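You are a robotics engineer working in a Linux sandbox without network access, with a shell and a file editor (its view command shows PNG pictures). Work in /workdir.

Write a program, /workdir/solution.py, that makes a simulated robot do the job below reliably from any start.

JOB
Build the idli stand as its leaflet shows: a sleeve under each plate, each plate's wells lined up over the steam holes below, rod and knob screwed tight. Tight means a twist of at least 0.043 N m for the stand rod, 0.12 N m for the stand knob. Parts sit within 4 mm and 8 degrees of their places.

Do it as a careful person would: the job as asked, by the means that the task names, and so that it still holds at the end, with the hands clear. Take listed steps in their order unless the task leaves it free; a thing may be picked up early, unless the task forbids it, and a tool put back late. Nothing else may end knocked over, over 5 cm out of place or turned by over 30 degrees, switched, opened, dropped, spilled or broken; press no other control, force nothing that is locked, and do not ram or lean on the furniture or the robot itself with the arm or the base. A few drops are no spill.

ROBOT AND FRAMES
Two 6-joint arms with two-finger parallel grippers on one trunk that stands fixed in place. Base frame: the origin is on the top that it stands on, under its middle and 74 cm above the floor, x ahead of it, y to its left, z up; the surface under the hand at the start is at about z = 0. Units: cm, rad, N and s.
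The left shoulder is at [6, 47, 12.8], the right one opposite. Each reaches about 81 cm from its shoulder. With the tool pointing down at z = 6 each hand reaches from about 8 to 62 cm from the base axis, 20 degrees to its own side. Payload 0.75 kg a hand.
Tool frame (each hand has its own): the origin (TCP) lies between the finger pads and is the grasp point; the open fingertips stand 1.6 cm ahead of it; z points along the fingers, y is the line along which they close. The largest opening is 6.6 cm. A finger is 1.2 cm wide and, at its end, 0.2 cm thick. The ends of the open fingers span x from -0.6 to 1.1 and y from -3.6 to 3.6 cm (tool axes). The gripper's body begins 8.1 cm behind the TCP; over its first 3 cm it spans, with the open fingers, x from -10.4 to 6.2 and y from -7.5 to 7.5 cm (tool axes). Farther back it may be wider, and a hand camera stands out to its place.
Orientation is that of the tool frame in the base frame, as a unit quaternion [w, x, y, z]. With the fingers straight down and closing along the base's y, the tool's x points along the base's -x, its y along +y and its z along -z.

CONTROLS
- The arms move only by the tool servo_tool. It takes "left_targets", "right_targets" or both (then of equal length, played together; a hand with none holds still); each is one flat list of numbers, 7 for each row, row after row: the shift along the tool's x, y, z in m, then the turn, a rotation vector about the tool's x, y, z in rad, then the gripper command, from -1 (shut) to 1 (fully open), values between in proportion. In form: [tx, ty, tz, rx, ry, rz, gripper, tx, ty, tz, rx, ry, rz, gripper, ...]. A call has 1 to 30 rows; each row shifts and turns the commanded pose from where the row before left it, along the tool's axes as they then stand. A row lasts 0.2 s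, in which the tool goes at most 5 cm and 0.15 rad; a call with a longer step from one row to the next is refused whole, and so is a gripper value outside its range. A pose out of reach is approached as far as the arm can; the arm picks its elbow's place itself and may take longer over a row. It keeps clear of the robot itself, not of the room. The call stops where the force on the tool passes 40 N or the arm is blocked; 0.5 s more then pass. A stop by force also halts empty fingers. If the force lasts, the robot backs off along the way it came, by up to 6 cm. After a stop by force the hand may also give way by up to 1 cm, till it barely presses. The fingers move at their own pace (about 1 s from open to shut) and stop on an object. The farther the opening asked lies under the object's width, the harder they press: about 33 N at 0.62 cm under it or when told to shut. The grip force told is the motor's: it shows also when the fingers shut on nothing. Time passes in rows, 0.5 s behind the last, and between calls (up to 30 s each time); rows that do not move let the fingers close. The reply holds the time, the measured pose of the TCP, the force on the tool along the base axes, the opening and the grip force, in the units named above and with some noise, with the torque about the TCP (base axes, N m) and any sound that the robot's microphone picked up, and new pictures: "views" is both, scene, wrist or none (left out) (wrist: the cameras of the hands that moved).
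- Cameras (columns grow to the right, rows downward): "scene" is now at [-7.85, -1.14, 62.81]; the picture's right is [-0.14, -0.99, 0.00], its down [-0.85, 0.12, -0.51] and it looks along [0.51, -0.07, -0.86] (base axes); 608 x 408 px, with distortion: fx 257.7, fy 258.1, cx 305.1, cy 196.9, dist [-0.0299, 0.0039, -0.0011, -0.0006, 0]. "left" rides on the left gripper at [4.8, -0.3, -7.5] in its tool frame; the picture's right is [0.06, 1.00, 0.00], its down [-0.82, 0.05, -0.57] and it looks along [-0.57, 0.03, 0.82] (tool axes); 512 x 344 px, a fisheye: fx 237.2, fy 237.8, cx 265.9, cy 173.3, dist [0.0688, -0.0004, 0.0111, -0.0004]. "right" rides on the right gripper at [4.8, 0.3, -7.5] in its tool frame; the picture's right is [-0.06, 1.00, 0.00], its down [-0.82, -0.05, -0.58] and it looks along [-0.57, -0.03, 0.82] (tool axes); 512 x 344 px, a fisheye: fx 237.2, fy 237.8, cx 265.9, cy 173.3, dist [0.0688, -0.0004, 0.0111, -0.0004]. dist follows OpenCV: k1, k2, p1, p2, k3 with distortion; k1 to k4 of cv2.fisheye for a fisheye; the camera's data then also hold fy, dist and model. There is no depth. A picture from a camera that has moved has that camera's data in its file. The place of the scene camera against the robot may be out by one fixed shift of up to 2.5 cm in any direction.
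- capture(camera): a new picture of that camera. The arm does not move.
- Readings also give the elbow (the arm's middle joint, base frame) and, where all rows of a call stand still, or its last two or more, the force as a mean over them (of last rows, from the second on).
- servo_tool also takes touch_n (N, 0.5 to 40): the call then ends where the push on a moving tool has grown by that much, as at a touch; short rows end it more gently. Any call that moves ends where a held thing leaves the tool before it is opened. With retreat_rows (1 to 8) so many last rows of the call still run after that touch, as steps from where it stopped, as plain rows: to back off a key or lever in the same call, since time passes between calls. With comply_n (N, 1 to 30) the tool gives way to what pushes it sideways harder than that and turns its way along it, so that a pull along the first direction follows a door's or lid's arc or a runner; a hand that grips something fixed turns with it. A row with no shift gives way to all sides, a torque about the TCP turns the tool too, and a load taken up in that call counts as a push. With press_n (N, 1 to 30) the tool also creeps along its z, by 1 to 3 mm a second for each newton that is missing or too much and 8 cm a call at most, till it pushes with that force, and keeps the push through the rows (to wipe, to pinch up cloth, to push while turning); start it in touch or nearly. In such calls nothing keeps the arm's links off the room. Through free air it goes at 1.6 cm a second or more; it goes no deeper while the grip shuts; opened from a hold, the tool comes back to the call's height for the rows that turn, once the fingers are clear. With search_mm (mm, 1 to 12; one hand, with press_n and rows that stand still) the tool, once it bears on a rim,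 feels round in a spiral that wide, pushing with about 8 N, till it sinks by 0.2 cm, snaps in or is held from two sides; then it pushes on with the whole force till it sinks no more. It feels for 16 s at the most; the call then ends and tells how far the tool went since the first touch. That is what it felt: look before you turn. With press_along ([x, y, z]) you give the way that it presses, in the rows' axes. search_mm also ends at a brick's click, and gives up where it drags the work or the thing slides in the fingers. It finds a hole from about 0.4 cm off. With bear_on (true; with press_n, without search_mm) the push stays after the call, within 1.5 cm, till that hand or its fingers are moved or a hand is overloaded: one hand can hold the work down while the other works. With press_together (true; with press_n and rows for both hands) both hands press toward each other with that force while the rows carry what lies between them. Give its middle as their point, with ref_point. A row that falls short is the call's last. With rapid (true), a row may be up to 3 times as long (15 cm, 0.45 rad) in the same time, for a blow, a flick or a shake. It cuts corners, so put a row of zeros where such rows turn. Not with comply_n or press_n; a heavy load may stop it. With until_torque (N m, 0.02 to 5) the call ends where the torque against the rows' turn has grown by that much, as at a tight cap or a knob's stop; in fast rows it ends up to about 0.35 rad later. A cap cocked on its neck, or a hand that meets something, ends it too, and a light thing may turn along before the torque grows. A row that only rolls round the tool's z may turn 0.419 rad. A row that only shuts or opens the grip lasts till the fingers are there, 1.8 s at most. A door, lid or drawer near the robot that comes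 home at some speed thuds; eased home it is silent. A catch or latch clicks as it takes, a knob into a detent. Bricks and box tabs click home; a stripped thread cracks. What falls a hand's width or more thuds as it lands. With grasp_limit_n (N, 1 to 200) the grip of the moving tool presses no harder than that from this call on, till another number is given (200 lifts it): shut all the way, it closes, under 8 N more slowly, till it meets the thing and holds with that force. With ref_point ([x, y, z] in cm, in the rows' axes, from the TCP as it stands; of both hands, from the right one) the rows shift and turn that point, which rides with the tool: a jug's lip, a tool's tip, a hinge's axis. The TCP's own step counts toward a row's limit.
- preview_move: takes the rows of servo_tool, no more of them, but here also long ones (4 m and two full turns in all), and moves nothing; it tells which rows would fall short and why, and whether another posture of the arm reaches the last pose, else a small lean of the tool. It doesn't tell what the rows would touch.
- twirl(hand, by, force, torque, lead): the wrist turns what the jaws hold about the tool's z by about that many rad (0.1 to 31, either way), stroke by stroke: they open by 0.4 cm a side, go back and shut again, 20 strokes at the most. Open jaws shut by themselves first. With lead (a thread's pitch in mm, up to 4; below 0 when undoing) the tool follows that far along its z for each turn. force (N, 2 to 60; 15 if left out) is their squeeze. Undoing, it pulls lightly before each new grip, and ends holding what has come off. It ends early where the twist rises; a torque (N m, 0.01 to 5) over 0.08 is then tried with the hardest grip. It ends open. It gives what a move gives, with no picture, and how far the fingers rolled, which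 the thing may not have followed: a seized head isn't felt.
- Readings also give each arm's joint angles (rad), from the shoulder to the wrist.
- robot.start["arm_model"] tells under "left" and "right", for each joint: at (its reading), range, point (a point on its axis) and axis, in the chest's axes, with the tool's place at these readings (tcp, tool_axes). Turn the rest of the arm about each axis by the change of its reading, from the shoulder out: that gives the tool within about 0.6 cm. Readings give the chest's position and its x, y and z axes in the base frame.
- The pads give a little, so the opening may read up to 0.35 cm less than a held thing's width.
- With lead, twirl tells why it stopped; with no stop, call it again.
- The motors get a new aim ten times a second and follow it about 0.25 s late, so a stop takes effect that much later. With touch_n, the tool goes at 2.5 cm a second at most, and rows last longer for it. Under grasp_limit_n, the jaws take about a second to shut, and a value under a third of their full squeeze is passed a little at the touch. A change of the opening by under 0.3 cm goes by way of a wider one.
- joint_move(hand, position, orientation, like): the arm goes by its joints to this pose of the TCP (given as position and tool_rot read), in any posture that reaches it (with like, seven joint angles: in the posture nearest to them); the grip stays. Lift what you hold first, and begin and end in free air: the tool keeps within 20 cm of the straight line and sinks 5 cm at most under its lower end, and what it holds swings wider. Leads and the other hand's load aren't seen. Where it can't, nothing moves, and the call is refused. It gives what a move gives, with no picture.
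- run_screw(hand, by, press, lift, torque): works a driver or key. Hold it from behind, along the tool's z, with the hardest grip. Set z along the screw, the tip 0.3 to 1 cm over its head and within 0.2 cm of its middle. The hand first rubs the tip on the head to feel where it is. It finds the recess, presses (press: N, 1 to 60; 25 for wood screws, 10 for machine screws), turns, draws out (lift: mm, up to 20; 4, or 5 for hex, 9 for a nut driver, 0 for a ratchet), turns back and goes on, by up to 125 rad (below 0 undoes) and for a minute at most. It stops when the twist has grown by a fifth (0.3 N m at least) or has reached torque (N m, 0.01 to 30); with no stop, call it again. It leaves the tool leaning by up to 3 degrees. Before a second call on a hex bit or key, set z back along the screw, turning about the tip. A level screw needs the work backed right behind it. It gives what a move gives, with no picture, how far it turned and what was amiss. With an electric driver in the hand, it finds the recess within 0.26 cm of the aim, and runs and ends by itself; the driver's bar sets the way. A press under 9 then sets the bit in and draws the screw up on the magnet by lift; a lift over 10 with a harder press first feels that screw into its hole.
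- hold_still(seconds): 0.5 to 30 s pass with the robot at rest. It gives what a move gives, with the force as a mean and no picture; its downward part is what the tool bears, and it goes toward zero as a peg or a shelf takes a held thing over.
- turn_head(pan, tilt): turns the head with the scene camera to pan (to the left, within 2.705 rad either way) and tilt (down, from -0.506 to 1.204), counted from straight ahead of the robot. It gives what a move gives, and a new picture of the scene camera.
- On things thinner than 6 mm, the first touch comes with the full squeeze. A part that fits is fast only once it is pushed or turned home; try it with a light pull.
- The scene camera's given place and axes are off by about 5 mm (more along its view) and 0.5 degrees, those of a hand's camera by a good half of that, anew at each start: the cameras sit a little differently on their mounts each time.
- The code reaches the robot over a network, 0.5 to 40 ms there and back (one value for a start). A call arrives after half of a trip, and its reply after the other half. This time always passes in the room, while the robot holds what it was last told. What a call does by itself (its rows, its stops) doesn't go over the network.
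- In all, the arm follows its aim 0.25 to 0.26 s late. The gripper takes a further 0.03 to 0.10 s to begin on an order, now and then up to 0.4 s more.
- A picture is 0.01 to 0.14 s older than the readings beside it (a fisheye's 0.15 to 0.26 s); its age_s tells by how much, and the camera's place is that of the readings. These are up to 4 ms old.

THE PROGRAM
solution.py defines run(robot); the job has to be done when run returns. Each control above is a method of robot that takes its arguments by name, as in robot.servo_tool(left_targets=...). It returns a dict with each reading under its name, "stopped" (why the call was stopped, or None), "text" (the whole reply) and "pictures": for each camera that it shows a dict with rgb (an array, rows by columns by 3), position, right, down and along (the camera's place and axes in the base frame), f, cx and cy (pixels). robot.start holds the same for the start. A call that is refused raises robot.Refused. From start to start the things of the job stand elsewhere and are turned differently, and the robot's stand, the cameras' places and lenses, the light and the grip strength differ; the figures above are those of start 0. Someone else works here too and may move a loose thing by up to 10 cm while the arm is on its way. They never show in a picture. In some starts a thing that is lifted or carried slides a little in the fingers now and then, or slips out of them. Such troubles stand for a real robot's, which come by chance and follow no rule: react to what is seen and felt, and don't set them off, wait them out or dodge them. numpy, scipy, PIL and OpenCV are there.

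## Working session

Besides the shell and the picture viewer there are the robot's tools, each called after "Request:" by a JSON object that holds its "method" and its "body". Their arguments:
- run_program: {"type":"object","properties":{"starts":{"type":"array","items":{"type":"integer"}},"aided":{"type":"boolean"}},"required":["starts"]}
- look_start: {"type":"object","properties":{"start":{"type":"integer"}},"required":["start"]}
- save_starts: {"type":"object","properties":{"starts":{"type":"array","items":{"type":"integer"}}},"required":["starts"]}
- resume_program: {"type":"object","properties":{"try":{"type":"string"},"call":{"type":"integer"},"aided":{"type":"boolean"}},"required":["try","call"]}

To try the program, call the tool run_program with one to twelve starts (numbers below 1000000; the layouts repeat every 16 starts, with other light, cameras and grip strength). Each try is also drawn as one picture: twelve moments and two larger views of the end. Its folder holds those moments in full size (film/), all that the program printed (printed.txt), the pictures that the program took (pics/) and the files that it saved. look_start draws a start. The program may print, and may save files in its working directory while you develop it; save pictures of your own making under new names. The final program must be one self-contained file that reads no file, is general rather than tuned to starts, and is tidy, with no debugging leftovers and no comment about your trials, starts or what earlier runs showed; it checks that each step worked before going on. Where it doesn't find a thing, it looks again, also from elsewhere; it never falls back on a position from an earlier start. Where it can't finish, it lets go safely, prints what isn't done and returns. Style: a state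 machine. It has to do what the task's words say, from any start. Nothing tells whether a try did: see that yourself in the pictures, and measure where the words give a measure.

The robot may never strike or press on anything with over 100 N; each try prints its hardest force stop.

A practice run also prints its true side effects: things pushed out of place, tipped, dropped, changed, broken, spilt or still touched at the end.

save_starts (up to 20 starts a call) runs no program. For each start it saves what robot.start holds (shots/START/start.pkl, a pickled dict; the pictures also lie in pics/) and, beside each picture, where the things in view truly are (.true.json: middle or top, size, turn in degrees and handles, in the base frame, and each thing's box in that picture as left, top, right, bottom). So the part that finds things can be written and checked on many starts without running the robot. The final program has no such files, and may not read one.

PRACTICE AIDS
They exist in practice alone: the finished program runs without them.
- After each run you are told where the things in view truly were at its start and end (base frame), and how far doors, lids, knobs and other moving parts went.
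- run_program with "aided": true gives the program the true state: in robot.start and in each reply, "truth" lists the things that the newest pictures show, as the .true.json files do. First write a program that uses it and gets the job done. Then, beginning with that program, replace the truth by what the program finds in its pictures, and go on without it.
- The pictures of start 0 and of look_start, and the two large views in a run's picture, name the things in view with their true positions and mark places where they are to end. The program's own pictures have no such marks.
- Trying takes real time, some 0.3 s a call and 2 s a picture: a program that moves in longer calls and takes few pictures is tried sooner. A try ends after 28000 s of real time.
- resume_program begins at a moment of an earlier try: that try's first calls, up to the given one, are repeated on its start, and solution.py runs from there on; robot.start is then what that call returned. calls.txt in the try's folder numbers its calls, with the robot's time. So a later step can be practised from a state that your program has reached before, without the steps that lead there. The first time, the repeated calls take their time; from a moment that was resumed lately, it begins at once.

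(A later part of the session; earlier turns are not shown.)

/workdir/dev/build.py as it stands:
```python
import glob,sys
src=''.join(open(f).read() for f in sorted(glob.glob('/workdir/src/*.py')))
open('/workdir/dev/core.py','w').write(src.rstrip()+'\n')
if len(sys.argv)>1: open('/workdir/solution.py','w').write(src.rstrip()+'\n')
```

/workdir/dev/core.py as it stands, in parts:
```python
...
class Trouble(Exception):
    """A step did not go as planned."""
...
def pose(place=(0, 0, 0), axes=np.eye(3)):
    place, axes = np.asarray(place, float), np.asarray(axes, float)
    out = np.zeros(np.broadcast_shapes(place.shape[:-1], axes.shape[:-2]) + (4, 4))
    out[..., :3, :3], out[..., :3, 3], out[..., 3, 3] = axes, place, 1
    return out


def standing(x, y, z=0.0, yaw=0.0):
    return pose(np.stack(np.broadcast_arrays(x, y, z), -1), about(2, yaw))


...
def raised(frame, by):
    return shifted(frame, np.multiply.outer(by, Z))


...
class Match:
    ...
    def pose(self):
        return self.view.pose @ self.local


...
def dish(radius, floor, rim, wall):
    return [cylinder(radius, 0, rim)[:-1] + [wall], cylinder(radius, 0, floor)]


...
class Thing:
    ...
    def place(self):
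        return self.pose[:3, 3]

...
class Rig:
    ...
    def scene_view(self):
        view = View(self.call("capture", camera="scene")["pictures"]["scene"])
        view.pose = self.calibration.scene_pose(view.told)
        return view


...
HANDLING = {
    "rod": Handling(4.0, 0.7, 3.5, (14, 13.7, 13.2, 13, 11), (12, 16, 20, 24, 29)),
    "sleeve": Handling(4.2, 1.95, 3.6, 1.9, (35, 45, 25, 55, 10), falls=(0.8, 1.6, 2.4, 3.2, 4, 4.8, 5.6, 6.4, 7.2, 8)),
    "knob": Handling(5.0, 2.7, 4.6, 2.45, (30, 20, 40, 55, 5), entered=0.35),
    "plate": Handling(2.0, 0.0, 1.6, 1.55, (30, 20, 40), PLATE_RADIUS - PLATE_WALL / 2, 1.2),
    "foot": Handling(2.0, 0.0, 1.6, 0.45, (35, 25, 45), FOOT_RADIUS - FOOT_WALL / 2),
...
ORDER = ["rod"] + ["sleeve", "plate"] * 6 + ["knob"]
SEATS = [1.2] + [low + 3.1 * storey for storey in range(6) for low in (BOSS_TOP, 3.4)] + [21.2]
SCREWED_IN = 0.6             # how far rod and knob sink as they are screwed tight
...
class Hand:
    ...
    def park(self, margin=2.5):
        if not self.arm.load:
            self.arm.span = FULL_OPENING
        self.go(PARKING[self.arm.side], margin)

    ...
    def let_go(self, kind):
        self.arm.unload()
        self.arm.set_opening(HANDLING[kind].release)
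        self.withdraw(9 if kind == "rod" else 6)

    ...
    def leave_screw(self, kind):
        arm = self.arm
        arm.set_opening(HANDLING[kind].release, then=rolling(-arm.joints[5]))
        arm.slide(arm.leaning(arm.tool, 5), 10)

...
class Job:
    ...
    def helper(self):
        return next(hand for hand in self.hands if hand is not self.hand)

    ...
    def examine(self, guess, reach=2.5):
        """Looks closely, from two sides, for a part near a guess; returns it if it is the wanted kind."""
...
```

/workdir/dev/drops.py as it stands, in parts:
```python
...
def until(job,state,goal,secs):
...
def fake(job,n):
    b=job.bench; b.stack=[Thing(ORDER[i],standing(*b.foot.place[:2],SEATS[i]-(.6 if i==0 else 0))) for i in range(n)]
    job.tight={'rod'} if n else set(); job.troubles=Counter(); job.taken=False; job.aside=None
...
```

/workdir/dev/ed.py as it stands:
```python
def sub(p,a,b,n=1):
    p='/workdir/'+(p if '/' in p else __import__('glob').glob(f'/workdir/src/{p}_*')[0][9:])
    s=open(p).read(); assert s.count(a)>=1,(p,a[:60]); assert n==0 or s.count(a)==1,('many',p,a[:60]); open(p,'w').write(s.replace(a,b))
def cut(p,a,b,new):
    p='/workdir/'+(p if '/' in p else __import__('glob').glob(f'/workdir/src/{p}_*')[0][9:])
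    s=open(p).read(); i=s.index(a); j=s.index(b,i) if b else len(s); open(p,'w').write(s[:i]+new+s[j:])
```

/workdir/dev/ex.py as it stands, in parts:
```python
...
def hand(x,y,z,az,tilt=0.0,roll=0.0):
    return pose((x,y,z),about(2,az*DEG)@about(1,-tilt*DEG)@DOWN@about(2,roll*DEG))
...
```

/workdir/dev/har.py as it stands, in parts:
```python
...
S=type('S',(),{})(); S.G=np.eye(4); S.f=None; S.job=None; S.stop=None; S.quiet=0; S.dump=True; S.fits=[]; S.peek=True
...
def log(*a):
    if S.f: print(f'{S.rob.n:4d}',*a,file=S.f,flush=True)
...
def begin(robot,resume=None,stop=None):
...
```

```bash
cd /workdir; python3 - <<'E'
import sys; sys.path.insert(0,'dev')
from ed import sub
sub('80','''        """Runs the rod in with a light grip, and then turns it with the hardest till the fingers slip."""
''','''        """Runs the rod in with a light grip, and then turns it with the hardest till the fingers slip.
        If they end narrower than the rod, they had it by their edge, and it is all done again."""
''')
sub('80','''        hand.leave_screw("rod")
        self.helper.let_go("foot")
        self.bench.stack[0].pose[2, 3] = SEATS[0] - SCREWED_IN
        return self.check_rod
''','''        by_edge = hand.arm.opening < HANDLING["rod"].width - 0.08
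        hand.leave_screw("rod")
        self.bench.stack[0].pose[2, 3] = SEATS[0] - SCREWED_IN
        self.misses += 1
        if by_edge and self.misses < 6:
            return self.screw_rod
        self.helper.let_go("foot")
        return self.check_rod
''')
sub('80','''        self.misses = 0                 # tries to fit the present load''','''        self.misses = 0                 # tries to fit the present part''')
sub('80','''        raise Trouble(f"the {part.kind} was put down to be taken anew")
''','''        if self.aside is None:
            raise Trouble(f"the {part.kind} was put back to be taken anew")
        return self.look_closer
''')
sub('80','''        """Goes over the table with the cameras of the hands, outward from where the last part was,
        and looks into the dishes as well."""
''','''        """Looks whether the part has been taken for another kind or lies in a dish, and then goes over
        the table with the cameras of the hands, outward from where the last part was."""
''')
sub('80','''        if small and any(self.examine(Thing(kind, raised(dish.pose, 1)), 5.6) for dish in dishes):
            return self.survey
''','''        if small and (any(self.examine(part) for part in list(bench.loose) if part.small)
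                      or any(self.examine(Thing(kind, raised(dish.pose, 1)), 5.6) for dish in dishes)):
            return self.survey
''')
E
cat >> dev/drops.py <<'E'
def main3(robot):
    job,name=begin(robot,(45,94,'plan')); b=job.bench
    fake(job,0); until(job,job.survey,('check_rod',),400); job.tight.add('rod')
    b.stack+=[Thing(ORDER[i],standing(*b.foot.place[:2],SEATS[i])) for i in range(len(b.stack),13)]
    log('#### TEST knob'); until(job,job.survey,('screw_knob',),300); job.hand.park(); job.rig.scene_view()
    print('real %.0f'%(time.time()-S.t0))
E
python3 dev/build.py x; python3 dev/lint.py; python3 dev/build.py; OMP_NUM_THREADS=1 python3 dev/tscrew.py "[(29.25,-1.73)]"; cat > solution.py <<'F'
import os; os.environ['OMP_NUM_THREADS']='1'
import sys; sys.path.insert(0,'/workdir/dev')
import drops
def run(robot): drops.main3(robot)
F
```

```text
once: []
undefined: {'trouble', 'refusal'}
unused in board_outline {'eye'}
unused in leaflet_outline {'eye'}
lines 2538 over 120: []
[]
knob (29.25, -1.73) right d 50.9 ok lean [0.] elbow min 0.42 pitch max 2.05
rod (29.25, -1.73) right d 50.9 ok lean [0. 0.] elbow min 0.52 pitch max 2.00
```

Request:
{"method": "resume_program", "body": {"try": "045_start21", "call": 94, "aided": true}}

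```text
start 21: the program ran to its end; ended at 448 s after 172 calls; force stops 0; side effects: none; picture: runs/047_start21/film.png
truly, at the start (base frame, cm): idli stand foot middle [30.6, -6.7, 0.9], turned -71.0 degrees; spacer sleeve middle [36.6, -19.1, 1.4], turned 103.0 degrees; idli plate middle [28.6, 10.6, 1.2], turned -90.0 degrees; spacer sleeve middle [13.4, -14.7, 1.4], turned 170.0 degrees; idli plate middle [32.1, -32.2, 1.2], turned -34.0 degrees; spacer sleeve middle [46.5, -11.6, 2.4], turned -55.0 degrees; idli plate middle [22.6, 30.4, 1.2], turned -55.0 degrees; spacer sleeve middle [17.7, -13.3, 1.4], turned -12.0 degrees; idli plate middle [21.0, -60.3, 1.2], turned 149.0 degrees; spacer sleeve middle [47.9, 11.1, 1.4], turned -141.0 degrees; idli plate middle [48.2, 30.3, 1.2], turned -170.0 degrees; spacer sleeve middle [9.0, -11.3, 1.4], turned -153.0 degrees; idli plate middle [54.7, -42.3, 1.2], turned 113.0 degrees; stand rod middle [44.7, -1.1, 11.6], turned -91.0 degrees; stand knob middle [29.4, -18.8, 1.6], turned -126.0 degrees; sleeve holder middle [44.8, -8.2, 2.0], turned -91.0 degrees
truly, at the end (base frame, cm): idli stand foot middle [28.9, -6.7, 0.9], turned -76.0 degrees; spacer sleeve middle [33.6, -31.3, 2.9], turned 111.0 degrees; idli plate middle [28.6, 10.6, 1.2], turned -90.0 degrees; spacer sleeve middle [13.4, -14.7, 1.4], turned 170.0 degrees; idli plate middle [32.1, -32.2, 1.2], turned -34.0 degrees; spacer sleeve middle [46.4, -11.4, 2.4], turned -54.0 degrees; idli plate middle [22.6, 30.4, 1.2], turned -55.0 degrees; spacer sleeve middle [17.7, -13.3, 1.4], turned -12.0 degrees; idli plate middle [21.0, -60.3, 1.2], turned 149.0 degrees; spacer sleeve middle [47.9, 11.1, 1.4], turned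 -141.0 degrees; idli plate middle [48.2, 30.3, 1.2], turned -170.0 degrees; spacer sleeve middle [9.0, -11.3, 1.4], turned -153.0 degrees; idli plate middle [54.7, -42.3, 1.2], turned 113.0 degrees; stand rod middle [28.9, -6.7, 11.2], turned -80.0 degrees; stand knob middle [28.9, -6.7, 22.8], turned -28.0 degrees
screw_rod: the fingers did not close on the rod
208 ('check_rod',) ['check_rod'] 399 s
264 ('screw_knob',) ['screw_knob'] 166 s
real 567
```

```bash
cd /workdir; python3 dev/build.py x; python3 dev/lint.py; wc -l solution.py; awk '/== screw_rod/,/== check_rod/' runs/047_start21/trace.txt | cut -c1-220 | head -120
```

```text
once: []
undefined: {'trouble', 'refusal'}
unused in board_outline {'eye'}
unused in leaflet_outline {'eye'}
lines 2538 over 120: []
[]
2537 solution.py
 144 == screw_rod n=1 right t=232 real=117
 146     seek <genexpr> q0.57 s0.89 d[-0.14 -0.07  0.35] r[ 0. -0.  0.]
 149     seek <genexpr> q0.71 s1.00 d[-0.03  0.19 -0.29] r[0. 0. 0.]
 149     intersect [29.86 -6.49 22.34] miss 0.04 moved [-0.29  0.21  0.04] | true [29.5, -6.5, 11.8] err [ 0.09  0.04 -0.01] yaw -79.0 tilt 0
 149     pinpoint the top of the rod [29.86 -6.49 22.34] 
 152     slide r z 22.6 miss [ 0.01 -0.02  0.34] [ 0.4 -0.3 -0.1] F [3.6, 5.8, 1.8]
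 153     slide r z 21.3 miss [-0.19  0.12  0.17] [0.3 0.1 0.5] F [3.0, 4.5, 1.5]
 154     slide r z 20.3 miss [ 0.07  0.01 -0.04] [ 0.1 -0.2 -0.2] F [3.2, 5.4, 2.1]
 157     roll 5.4 {'grasp_limit_n': 15} None q6 2.69 M [-0.09, 0.11, 0.0] F [0.0, 2.8, 0.3] [29.73 -6.3  20.33] 0.71
 159     roll 5.4 {'grasp_limit_n': 15} None q6 2.70 M [-0.11, 0.03, -0.01] F [1.3, 3.1, 1.0] [29.61 -6.18 20.22] 0.54
 161     roll 5.4 {'grasp_limit_n': 15} None q6 2.69 M [-0.04, 0.0, -0.02] F [0.6, 1.8, -1.0] [29.67 -6.31 20.16] 0.14
 161 TROUBLE the fingers did not close on the rod
 161 == recover n=1 right t=269 real=198
 164     slide r z 26.1 miss [ 0.04 -0.07 -0.32] [ 0.   0.1 -0.1] F [-3.4, -5.3, -3.7]
 166     slide l z 7.6 miss [-0.04  0.07  0.  ] [ 0.1 -0.3 -0.2] F [2.6, -3.4, -1.2]
 166 == survey n=1 right t=274 real=209
 169   loose ppppppssssssk foot [29.86 -6.49] | true [29.1, -6.7, 0.9] err [ 0.49  0.24 -0.01] yaw -75.0 tilt 0
 169 == choose n=1 right t=281 real=221
 169 == hold_foot n=1 right t=281 real=221
 171     seek refit q0.70 s0.78 d[-0.43 -0.62 -0.2 ] r[-0.  0. -0.]
 171     refit 0.70
 171     inspect foot [29.43 -7.1   0.37] | true [29.1, -6.7, 0.9] err [ 0.06 -0.38 -0.53] yaw -75.0 tilt 0
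 172     slide l z 5.1 miss [-0.16 -0.1  -0.08] [ 0.4 -0.1 -0.3] F [-2.3, 3.9, 0.6]
 173     seek refit q0.66 s0.64 d[0.1  0.22 0.16] r[-0.   0.3 -0. ]
 173     refit 0.66
 173     inspect foot [29.53 -6.88  0.53] | true [29.1, -6.7, 0.9] err [ 0.16 -0.16 -0.37] yaw -75.0 tilt 0
 174     slide l z 3.4 miss [ 0.03  0.09 -0.23] [ 0.1  0.2 -0. ] F [-0.3, 0.0, 0.8]
 175     slide l z 2.3 miss [-0.1  -0.09  0.02] [0.  0.2 0.2] F [-0.4, 0.4, 2.8]
 177     seek refit q0.61 s0.55 d[-0.15  0.01 -0.01] r[-0. -0.  0.]
 177     refit 0.61
 177     inspect foot [29.37 -6.87  0.51] | true [29.0, -6.7, 0.9] err [ 0.11 -0.15 -0.39] yaw -75.0 tilt 0
 177 == screw_rod n=1 right t=292 real=238
 179     seek <genexpr> q0.69 s0.57 d[0.   0.01 0.09] r[-0.  0.  0.]
 182     seek <genexpr> q0.78 s1.00 d[-0.01  0.2  -0.25] r[ 0. -0.  0.]
 182     intersect [29.27 -6.67 22.18] miss 0.02 moved [-0.11  0.21 -0.12] | true [29.0, -6.7, 11.5] err [-0.    0.06  0.13] yaw 120.0 tilt 0
 182     pinpoint the top of the rod [29.27 -6.67 22.18] 
 185     slide r z 22.5 miss [0.04 0.02 0.11] [ 0.1 -0.   0.1] F [2.9, 6.1, 3.0]
 186     slide r z 21.2 miss [ 0.01 -0.03  0.07] [ 0.2 -0.2 -0.1] F [2.7, 5.0, 2.3]
 187     slide r z 20.2 miss [-0.04  0.01 -0.21] [0.  0.1 0.3] F [-0.5, 1.3, 1.6]
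 190     roll 5.4 {'grasp_limit_n': 15} None q6 2.70 M [-0.14, 0.13, 0.0] F [1.5, 1.5, 2.0] [29.27 -6.73 19.98] 0.71
 192     roll 5.4 {'grasp_limit_n': 15} None q6 2.70 M [0.08, -0.03, 0.02] F [-0.1, 0.9, 0.4] [29.25 -6.5  19.97] 0.71
 194     roll 5.4 {'grasp_limit_n': 15} None q6 2.70 M [0.08, -0.03, 0.01] F [-0.4, -0.6, 0.4] [29.26 -6.57 19.79] 0.71
 196     roll 5.4 {'grasp_limit_n': 15} None q6 2.70 M [-0.04, 0.0, 0.01] F [0.5, 1.2, 0.3] [29.24 -6.58 19.76] 0.68
 198     roll 5.4 {'grasp_limit_n': 15} None q6 2.69 M [-0.13, 0.06, 0.05] F [0.4, 0.4, 0.2] [29.2  -6.61 19.65] 0.71
 201     roll 3.2 {'until_torque': 0.055} stopped in row 3 (ri q6 -2.49 M [0.0, -0.08, -0.01] F [-1.8, -1.8, -0.7] [29.18 -6.64 19.63] 0.68
 202     roll 0.6 {'until_torque': 0.055} stopped in row 3 (ri q6 -2.44 M [0.05, -0.06, 0.01] F [-1.0, -2.6, 0.9] [29.15 -6.65 19.63] 0.68
 203     roll 0.6 {'until_torque': 0.055} stopped in row 3 (ri q6 -2.40 M [0.04, -0.05, -0.02] F [-0.2, -1.8, 0.2] [29.14 -6.65 19.62] 0.68
 204     roll 0.9 {} None q6 -1.52 M [-0.08, 0.0, 0.06] F [-1.2, -0.2, 0.3] [29.13 -6.65 19.64] 0.68
 205     roll 1.5 {'grasp_limit_n': 200} None q6 0.00 M [-0.07, -0.02, 0.02] F [0.5, 1.1, 0.4] [29.16 -6.63 19.65] 3.5
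 206     slide r z 24.6 miss [ 0.05  0.04 -0.26] [-0.4  0.2 -0. ] F [-3.0, -4.8, -2.6]
 208     slide l z 7.2 miss [-0.03 -0.17  0.89] [-1.4 -0.8 -0.6] F [2.4, -3.8, -0.8]
 208     let go
 208 == check_rod n=1 right t=360 real=399
```

```bash
cd /workdir; cp solution.py /tmp/final_0638.py; head -30 solution.py; grep -n "import\|open(" solution.py
```

```text
"""Builds the idli stand: foot, rod, six times a sleeve and a plate, then the knob.

The readings of the arms are off by several degrees, so the program first fits a model of both
arms and all cameras to its pictures of the plates.  A state machine then takes the parts one by
one: it looks, grips, measures the part in the fingers against its place, fits it and checks it.
Lengths are in cm and angles in rad; a pose is a 4 x 4 matrix.
"""
import contextlib
import copy
import itertools
from collections import Counter, defaultdict
from dataclasses import dataclass
from functools import partial

import cv2
import numpy as np
from scipy.ndimage import map_coordinates
from scipy.optimize import least_squares
from scipy.sparse.csgraph import dijkstra
from scipy.spatial.distance import cdist
from scipy.spatial.transform import Rotation
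from scipy.stats import qmc


class Trouble(Exception):
    """A step did not go as planned."""


# ---------------------------------------------------------------------------------- geometry

8:import contextlib
9:import copy
10:import itertools
11:from collections import Counter, defaultdict
12:from dataclasses import dataclass
13:from functools import partial
15:import cv2
16:import numpy as np
17:from scipy.ndimage import map_coordinates
18:from scipy.optimize import least_squares
19:from scipy.sparse.csgraph import dijkstra
20:from scipy.spatial.distance import cdist
21:from scipy.spatial.transform import Rotation
22:from scipy.stats import qmc
```

Request:
{"method": "run_program", "body": {"starts": [27]}}

```text
start 27: the program ran to its end; ended at 854 s after 584 calls; force stops 0; side effects: none; picture: runs/048_start27/film.png
truly, at the start (base frame, cm): idli stand foot middle [22.0, -4.8, 0.9], turned 80.0 degrees; spacer sleeve middle [27.1, 18.8, 1.4], turned -81.0 degrees; idli plate middle [11.7, 14.5, 1.2], turned -180.0 degrees; spacer sleeve middle [27.2, 7.7, 1.4], turned 6.0 degrees; idli plate middle [25.7, -23.9, 1.2], turned -40.0 degrees; spacer sleeve middle [41.1, -2.6, 2.4], turned -98.0 degrees; idli plate middle [24.2, 34.4, 1.2], turned -108.0 degrees; spacer sleeve middle [32.0, -3.5, 1.4], turned -180.0 degrees; idli plate middle [25.1, -44.6, 1.2], turned -11.0 degrees; spacer sleeve middle [39.2, -17.5, 1.4], turned -132.0 degrees; idli plate middle [50.6, 32.1, 1.2], turned 75.0 degrees; spacer sleeve middle [44.2, -15.2, 1.4], turned 22.0 degrees; idli plate middle [44.1, -36.6, 1.2], turned 98.0 degrees; stand rod middle [38.5, 4.6, 11.6], turned -90.0 degrees; stand knob middle [4.1, -9.4, 1.6], turned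 -94.0 degrees; sleeve holder middle [38.7, -2.5, 2.0], turned -90.0 degrees
truly, at the end (base frame, cm): idli stand foot middle [22.2, -4.9, 0.9], turned 80.0 degrees; idli plate middle [22.2, -4.9, 7.7], turned -106.0 degrees; idli plate middle [22.1, -4.9, 4.6], turned -48.0 degrees; idli plate middle [22.2, -4.9, 13.9], turned -108.0 degrees; idli plate middle [22.3, -5.0, 17.0], turned -168.0 degrees; idli plate middle [22.3, -4.9, 20.1], turned 12.0 degrees; idli plate middle [22.3, -5.0, 10.8], turned 72.0 degrees; stand rod middle [22.2, -4.9, 11.2], turned -103.0 degrees; stand knob middle [22.2, -4.9, 22.2], turned -86.0 degrees
pick: the sleeve is not where it was
The idli stand is built.
```

View /workdir/runs/048_start27/film.png

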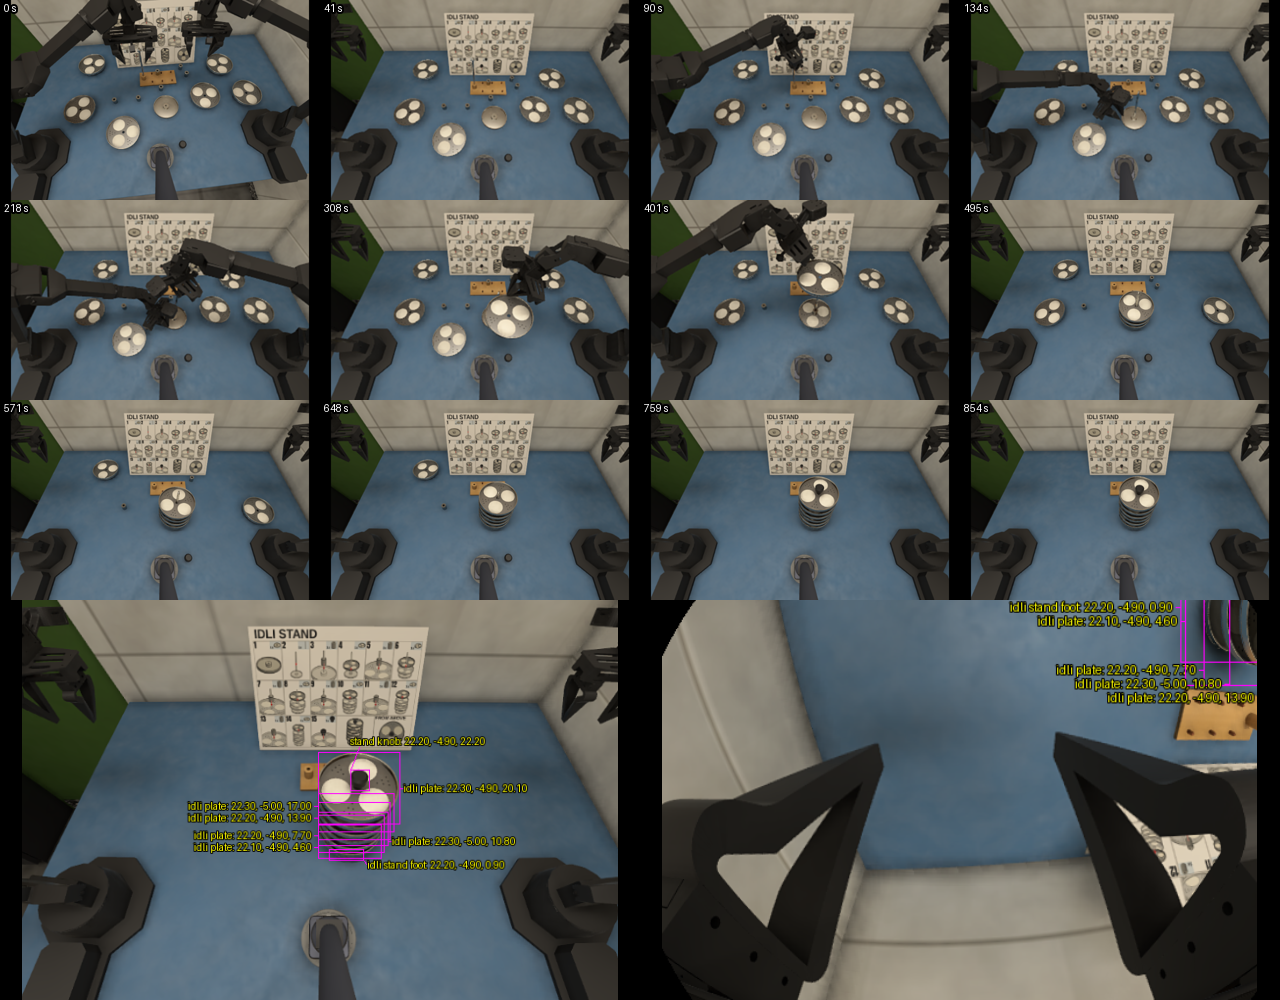

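```bash
cd /workdir; cat runs/048_start27/printed.txt; grep -i -c "thud" runs/048_start27/calls.txt; head -5 runs/048_start27/calls.txt | cut -c1-200; ls runs/048_start27
```

```text
pick: the sleeve is not where it was
The idli stand is built.
0
1 3.0 s servo_tool
2 5.4 s servo_tool
3 6.4 s turn_head
4 6.5 s capture
5 13.8 s servo_tool
calls.txt
film
film.png
pics
printed.txt
solution.py
```

Request:
{"method": "run_program", "body": {"starts": [25]}}

```text
start 25: the program ran to its end; ended at 1508 s after 966 calls; force stops 0; side effects: none; picture: runs/049_start25/film.png
truly, at the start (base frame, cm): idli stand foot middle [26.4, -13.8, 0.9], turned -98.0 degrees; spacer sleeve middle [19.1, -1.7, 1.4], turned 21.0 degrees; idli plate middle [23.4, 9.0, 1.2], turned -90.0 degrees; spacer sleeve middle [8.6, -2.4, 1.4], turned -24.0 degrees; idli plate middle [28.8, -36.9, 1.2], turned 97.0 degrees; spacer sleeve middle [10.1, -16.8, 1.4], turned -154.0 degrees; idli plate middle [22.4, 31.8, 1.2], turned 143.0 degrees; spacer sleeve middle [42.2, -6.7, 2.4], turned 75.0 degrees; idli plate middle [15.6, -63.7, 1.2], turned 60.0 degrees; spacer sleeve middle [15.8, -24.6, 1.4], turned -103.0 degrees; idli plate middle [47.8, 23.0, 1.2], turned 138.0 degrees; spacer sleeve middle [35.7, 2.0, 1.4], turned -79.0 degrees; idli plate middle [51.0, -44.5, 1.2], turned 75.0 degrees; stand rod middle [38.5, -5.4, 11.6], turned -90.0 degrees; stand knob middle [37.0, -25.1, 1.6], turned 176.0 degrees; sleeve holder middle [38.7, -12.4, 2.0], turned -90.0 degrees
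truly, at the end (base frame, cm): idli stand foot middle [24.9, -9.4, 0.9], turned -106.0 degrees; idli plate middle [25.0, -9.4, 13.9], turned -77.0 degrees; spacer sleeve middle [8.6, -2.4, 1.4], turned -24.0 degrees; idli plate middle [24.9, -9.3, 4.6], turned 103.0 degrees; idli plate middle [22.6, 31.9, 1.2], turned 142.0 degrees; idli plate middle [25.0, -9.4, 17.0], turned -136.0 degrees; idli plate middle [25.0, -9.4, 7.7], turned 164.0 degrees; idli plate middle [25.0, -9.5, 10.8], turned 104.0 degrees; stand rod middle [24.9, -9.4, 11.2], turned -83.0 degrees; stand knob middle [37.0, -25.1, 1.6], turned 176.0 degrees; sleeve holder middle [38.7, -12.4, 2.0], turned -90.0 degrees
screw_rod: the right arm stopped: stopped in row 10 (right hand): the held thing left the tool; the commanded pose is now the measured one
pick: the sleeve is not where it was
aim: the plate is not where it should be in the fingers
aim: the plate is not where it should be in the fingers
aim: the plate is not where it should be in the fingers
aim: the plate is not where it should be in the fingers
aim: the plate is not where it should be in the fingers
put_down: the plate was put back to be taken anew
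put_down: the sleeve was put back to be taken anew
pick: the plate is not where it should be in the fingers
pick: the plate is not where it should be in the fingers
aim: the plate is not where it should be in the fingers
aim: the plate is not where it should be in the fingers
aim: the plate is not where it should be in the fingers
aim: the plate is not where it should be in the fingers
aim: the plate is not where it should be in the fingers
put_down: the plate was put back to be taken anew
pick: the left arm stopped: left hand out of reach, approached as far as the arm can
pick: the sleeve is not where it was
pick: the left arm stopped: left hand out of reach, approached as far as the arm can
pick: the left arm stopped: left hand out of reach, approached as far as the arm can
pick: the left arm stopped: left hand out of reach, approached as far as the arm can
pick: the left arm stopped: left hand out of reach, approached as far as the arm can
pick: the left arm stopped: left hand out of reach, approached as far as the arm can
pick: the left arm stopped: left hand out of reach, approached as far as the arm can
pick: the left arm stopped: left hand out of reach, approached as far as the arm can
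pick: the left arm stopped: left hand out of reach, approached as far as the arm can
Not done: fit the sleeve, fit the plate, fit the knob, tighten the knob
```

```bash
cd /workdir; cat dev/rp.py | head -80; ls src; wc -l src/*; ls runs/049_start25/pics | wc -l
```

```text
"rp.py RUN call:state ... : replay single states with the present code"
import sys; sys.path.insert(0,'/workdir/dev')
from har import *
install()
for a in sys.argv[2:]:
    c,n=a.split(':'); job,name=replay(int(sys.argv[1]),int(c),n); t=time.time()
    try: getattr(job,name)()
    except (Stop,AssertionError,Trouble,KeyError) as e: print('   end',S.rob.n,repr(e))
    print('   cpu %.1f'%(time.time()-t))
10_geometry.py
20_camera.py
30_model.py
40_parts.py
42_things.py
45_finding.py
50_calibration.py
55_room.py
60_arm.py
65_plans.py
70_bench.py
75_skills.py
80_job.py
   127 src/10_geometry.py
   282 src/20_camera.py
    82 src/30_model.py
   132 src/40_parts.py
   120 src/42_things.py
   256 src/45_finding.py
    82 src/50_calibration.py
   134 src/55_room.py
   181 src/60_arm.py
   201 src/65_plans.py
   124 src/70_bench.py
   263 src/75_skills.py
   553 src/80_job.py
  2537 total
594
```

View /workdir/runs/049_start25/film.png

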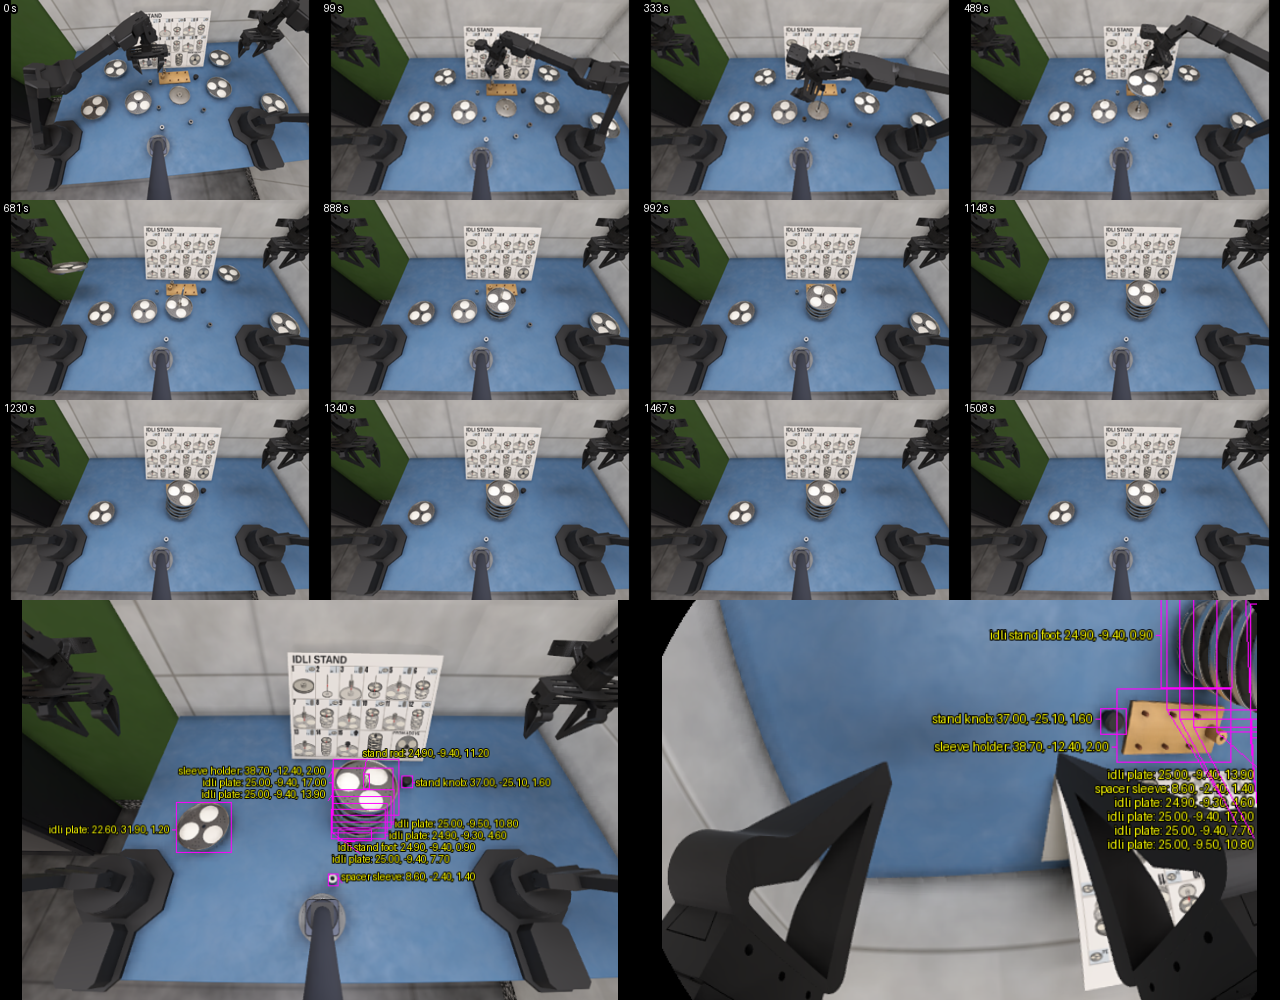

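```bash
cd /workdir; grep -n "^class \|^def \|    def " solution.py | sed -n 1,260p | awk '{printf "%s; ", $0}' | sed 's/  */ /g' | cut -c1-14000
```

```text
25:class Trouble(Exception):; 37:def turn(vector):; 41:def turn_of(matrix):; 45:def about(axis, angle):; 57:def pose(place=(0, 0, 0), axes=np.eye(3)):; 64:def standing(x, y, z=0.0, yaw=0.0):; 68:def end_over_end(length):; 73:def inverse(frame):; 78:def carry(frame, points):; 85:def shifted(frame, by):; 89:def raised(frame, by):; 93:def turned(frame, pivot, vector):; 97:def nudge(step):; 103:def nudge_of(frame):; 107:def unit(vectors):; 111:def wrap(angle, period=2 * np.pi):; 115:def heading(vector):; 119:def level(angle):; 123:def apart(a, b):; 130:class View:; 134: def __init__(self, picture):; 154: def eye(self):; 157: def pixels(self, points):; 172: def project(self, points):; 175: def on_level(self, point, height):; 179: def shows(self, pixels):; 186: def tells(self, pixels):; 190: def cover(self, points, margin=3):; 196: def without(self, things):; 208: def whitened(self):; 214: def colours(self, pixels):; 217: def plan(self, layer, xs, ys, height):; 223:def sample(layer, pixels):; 232:def edge(points, along, outward, shade):; 238:def circle(middle, radius, count, shade, start=0.0, span=2 * np.pi):; 244:def line(start, end, outward, count, shade):; 248:def limbs(eye, radius, low, high, count, shade):; 256:def near_arc(eye, height, radius, count, shade, span=2.4):; 260:def far_arc(eye, height, radius, count, shade, span=2.4):; 264:def barrel(eye, radius, low, high, count, shade):; 272:def in_line(eye, outline, height, radius):; 279:def mounted(shape, frame):; 281: def outline(eye):; 287:def trace(view, outline, frames):; 298:def contrast(inside, outside, shade):; 305:def scores(view, outline, frames, width=1.2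, full=0.2):; 315:def find_edges(view, outline, frame, reach):; 333:class Match:; 342: def pose(self):; 346:def match(view, shape, guess, slack, reaches=(5, 3, 2, 1.5), start=None):; 376:def seek(view, shape, guess, slack, enough=0.7):; 394:def seek_thin(view, shape, guess, aside=1.1, rise=0.5):; 408:def upright_within(shift, rise, yaw=0.3 * DEG):; 426:def chain(joints):; 438:def solve_chain(tool):; 454:def weight_on(joints):; 464:def within_range(joints):; 468:class ArmModel:; 475: def __init__(self, side, numbers=np.zeros(24)):; 480: def error(self, joints):; 483: def tool(self, joints):; 486: def camera(self, joints):; 489: def joints_for(self, tool):; 512:def plate_outline(eye):; 520:def boss_outline(eye):; 526:def foot_outline(eye):; 530:def sleeve_outline(eye):; 538:def sleeve_side(eye):; 545:def knob_outline(eye):; 559:def stub_outline(eye, shaft=2.5):; 568:def tip_outline(eye, shaft=10.0):; 576:def rod_outline(eye):; 581:def board_outline(eye):; 587:def socket_outline(eye):; 592:def leaflet_outline(eye):; 603:def finger_outline(opening):; 614:def finger_hulls(opening):; 618: def section(z, back, front, inner, outer):; 629:def cylinder(radius, low, high, x=0.0, y=0.0):; 633:def box(low, high):; 637:def dish(radius, floor, rim, wall):; 641:def surface(solid):; 666:class Thing:; 673: def body(self):; 677: def place(self):; 681: def middle(self):; 685: def radius(self):; 689: def small(self):; 693: def lying(self):; 697: def overturned(self):; 701: def depth(self):; 706: def frame(self):; 715: def askew(self):; 719:class Solids:; 722: def __init__(self, things):; 726: def offsets(self, points):; 734: def gaps(self, points):; 740: def tops(self, points):; 748:def summed(values, weights):; 752:def likeness(picture, known, template, mask):; 763:def peaks(score, least, spacing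, most):; 774:def grid_over(area, step):; 778:def grid_points(area, step):; 782:def plate_spots(view, area, height=0.0, least=0.55):; 799:def find_plates(view, area, rough=False, height=0.0):; 806:def around(place, reach):; 810:def grey_spots(view, area, radius, height, least):; 826:def find_foot(view, area):; 833:def may_rest(holder, place, floor, doubt):; 839:def laid(kind, yaw):; 853:def appearances(view, part):; 860:def refit(view, part, shift):; 877:def find_small_parts(view, area, others, holder):; 896:def settled(rod, supports):; 906:def fallen_near(view, guess, reach, supports):; 925:def find_fallen(views, guess, reach, supports):; 935:def newcomers(view, before, area, supports, kind):; 950:def find_thread(view, end, grip):; 960:def find_fingers(picture, arm):; 969:def find_holder(view, area):; 985:def find_leaflet(view, area):; 993:def find_table(view):; 1004:def whitening(fit):; 1013:class Calibration:; 1018: def __init__(self):; 1025: def scene_pose(self, told, numbers=None):; 1029: def add_fingers(self, side, fit):; 1032: def add_plate(self, fit, tolerance):; 1045: def solve(self):; 1052: def unpack(numbers):; 1057: def misses(numbers):; 1069: def residuals(numbers, softness):; 1103:def hand_balls(opening, load=None):; 1111:def arm_balls(model, joints, balls):; 1119:def sweep(start, end):; 1123:def strain(joints):; 1129:class Room(Solids):; 1133: def __init__(self, arm, things, opening, load=None):; 1140: def beside(self, points):; 1144: def clearance(self, joints, floor=None):; 1153: def cost(self, tools, least=0.5):; 1162: def detour(self, tools):; 1166: def sees(self, tools, points, size):; 1181: def route(self, goal, margin):; 1187: def is_free(postures):; 1220:class Rig:; 1223: def __init__(self, robot):; 1228: def call(self, control, **arguments):; 1237: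 def scene_view(self):; 1243:class Arm:; 1248: def __init__(self, rig, side):; 1256: def read(self, name):; 1260: def other(self):; 1264: def told(self):; 1269: def joints(self):; 1273: def model(self):; 1277: def tool(self):; 1281: def opening(self):; 1284: def unload(self):; 1288: def run_rows(self, steps, **options):; 1307: def view(self, exact):; 1319: def set_opening(self, span, force=200, then=np.zeros((0, 6))):; 1323: def rest(self):; 1327: def follow(self, path, speed, free=True):; 1349: def slide(self, goal, speed=8.0, free=True):; 1361: def leaning(self, tool, height):; 1367: def home_in(self, goal, point, tolerance, heights=(1.1, 0), over=raised):; 1376: def travel(self, goal, things, margin=2.5):; 1387:def rolling(angle, advance=0.0, rate=0.41):; 1393:def split(step):; 1406:class Handling:; 1434:def grip_width(kind, hold):; 1439:def pointing(azimuths, tilts):; 1444:def placed(tools, point, place):; 1449:def backed_off(tools):; 1454:def grips(part, any_way):; 1475:def same_grip(part, grip):; 1481:def grip_costs(arm, part, things, any_way=False):; 1494:def ways_up(part, holds):; 1499:def free_rests(arm, part, grip, things):; 1515:def fit_costs(arm, kind, holds, seats, entry, things):; 1530:def vantages(arm, things, points, distance, tilts, size, least=1.5):; 1539:def viewpoints(arm, things, tool, points, size):; 1551:def cheapest(choices, cost, what):; 1557:def sides(arm, tools, cost, point):; 1572:def intersect(guess, *fits):; 1587:def pinpoint(guess, fits, what):; 1608:def are_twins(one, other):; 1614:class Bench:; 1617: def __init__(self):; 1625: def things(self):; 1629: def solids(self):; 1634: def plates(self):; 1638: def rod_top(self):; 1641: def besides(self, *left_out):; 1644: def supports(self, below=np.inf):; 1649: def enter(self, part):; 1655: def move_stand(self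, place):; 1659: def frame(self, view):; 1668: def survey(self, view):; 1677: def on_table(self, area):; 1680: def take_in(self, view, area):; 1706: def follow_foot(self, view, area):; 1713: def follow_stack(self, view):; 1732:class Hand:; 1735: def __init__(self, arm, bench):; 1738: def go(self, tool, margin=2.5):; 1741: def park(self, margin=2.5):; 1746: def draw(self, way):; 1752: def withdraw(self, distance):; 1755: def let_go(self, kind):; 1761: def held(self):; 1765: def look(self, exact=False):; 1777: def measure_load(self, view):; 1786: def measure_rod(self, view):; 1803: def measure_plate(self, view):; 1821: def views_of(self, points, distance, tilts, size):; 1830: def views_near(self, tool, place, size):; 1840: def find_stub(self, tool, top, shaft=2.5):; 1846: def find_rod_top(self, tool):; 1855: def match_below(self, view, part, gap):; 1861: def find_hole(self):; 1874: def find_knob(self, knob):; 1882: def find_seated(self, part):; 1903: def inspect(self, part, near):; 1910: def take_hold(self, part, grip):; 1931: def upright_over(self, place):; 1935: def straddle(self, place):; 1942: def wind_back(self, kind, place):; 1951: def shut_on(self, kind, hold=DOWN, force=200, then=np.zeros((0, 6))):; 1956: def run_in(self, kind, place, depth, force):; 1963: def tighten(self, kind, place, torque, rate):; 1972: def leave_screw(self, kind):; 1977: def back_away(self):; 1994:class Job:; 1997: def __init__(self, robot):; 2016: def helper(self):; 2020: def wanted(self):; 2024: def run(self, state):; 2032: def is_patient(self):; 2039: def clear_view(self):; 2048: def map_table(self):; 2061: def calibrate(self):; 2084: def survey(self):; 2096: def choose(self):; 2111: def candidates(self):; 2116: def views_of(self, place, distance):; 2124: def examine(self, guess, reach=2.5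):; 2135: def look_closer(self):; 2140: def retrace(self):; 2155: def search(self):; 2184: def seats(self):; 2193: def reluctance(self, part):; 2199: def best_fit(self, part, things):; 2210: def best_detour(self, part, things):; 2221: def plan(self):; 2235: def pick(self):; 2249: def put_down(self):; 2266: def choose_seat(self):; 2278: def tip_at(self, height, aside=0 * Z):; 
```

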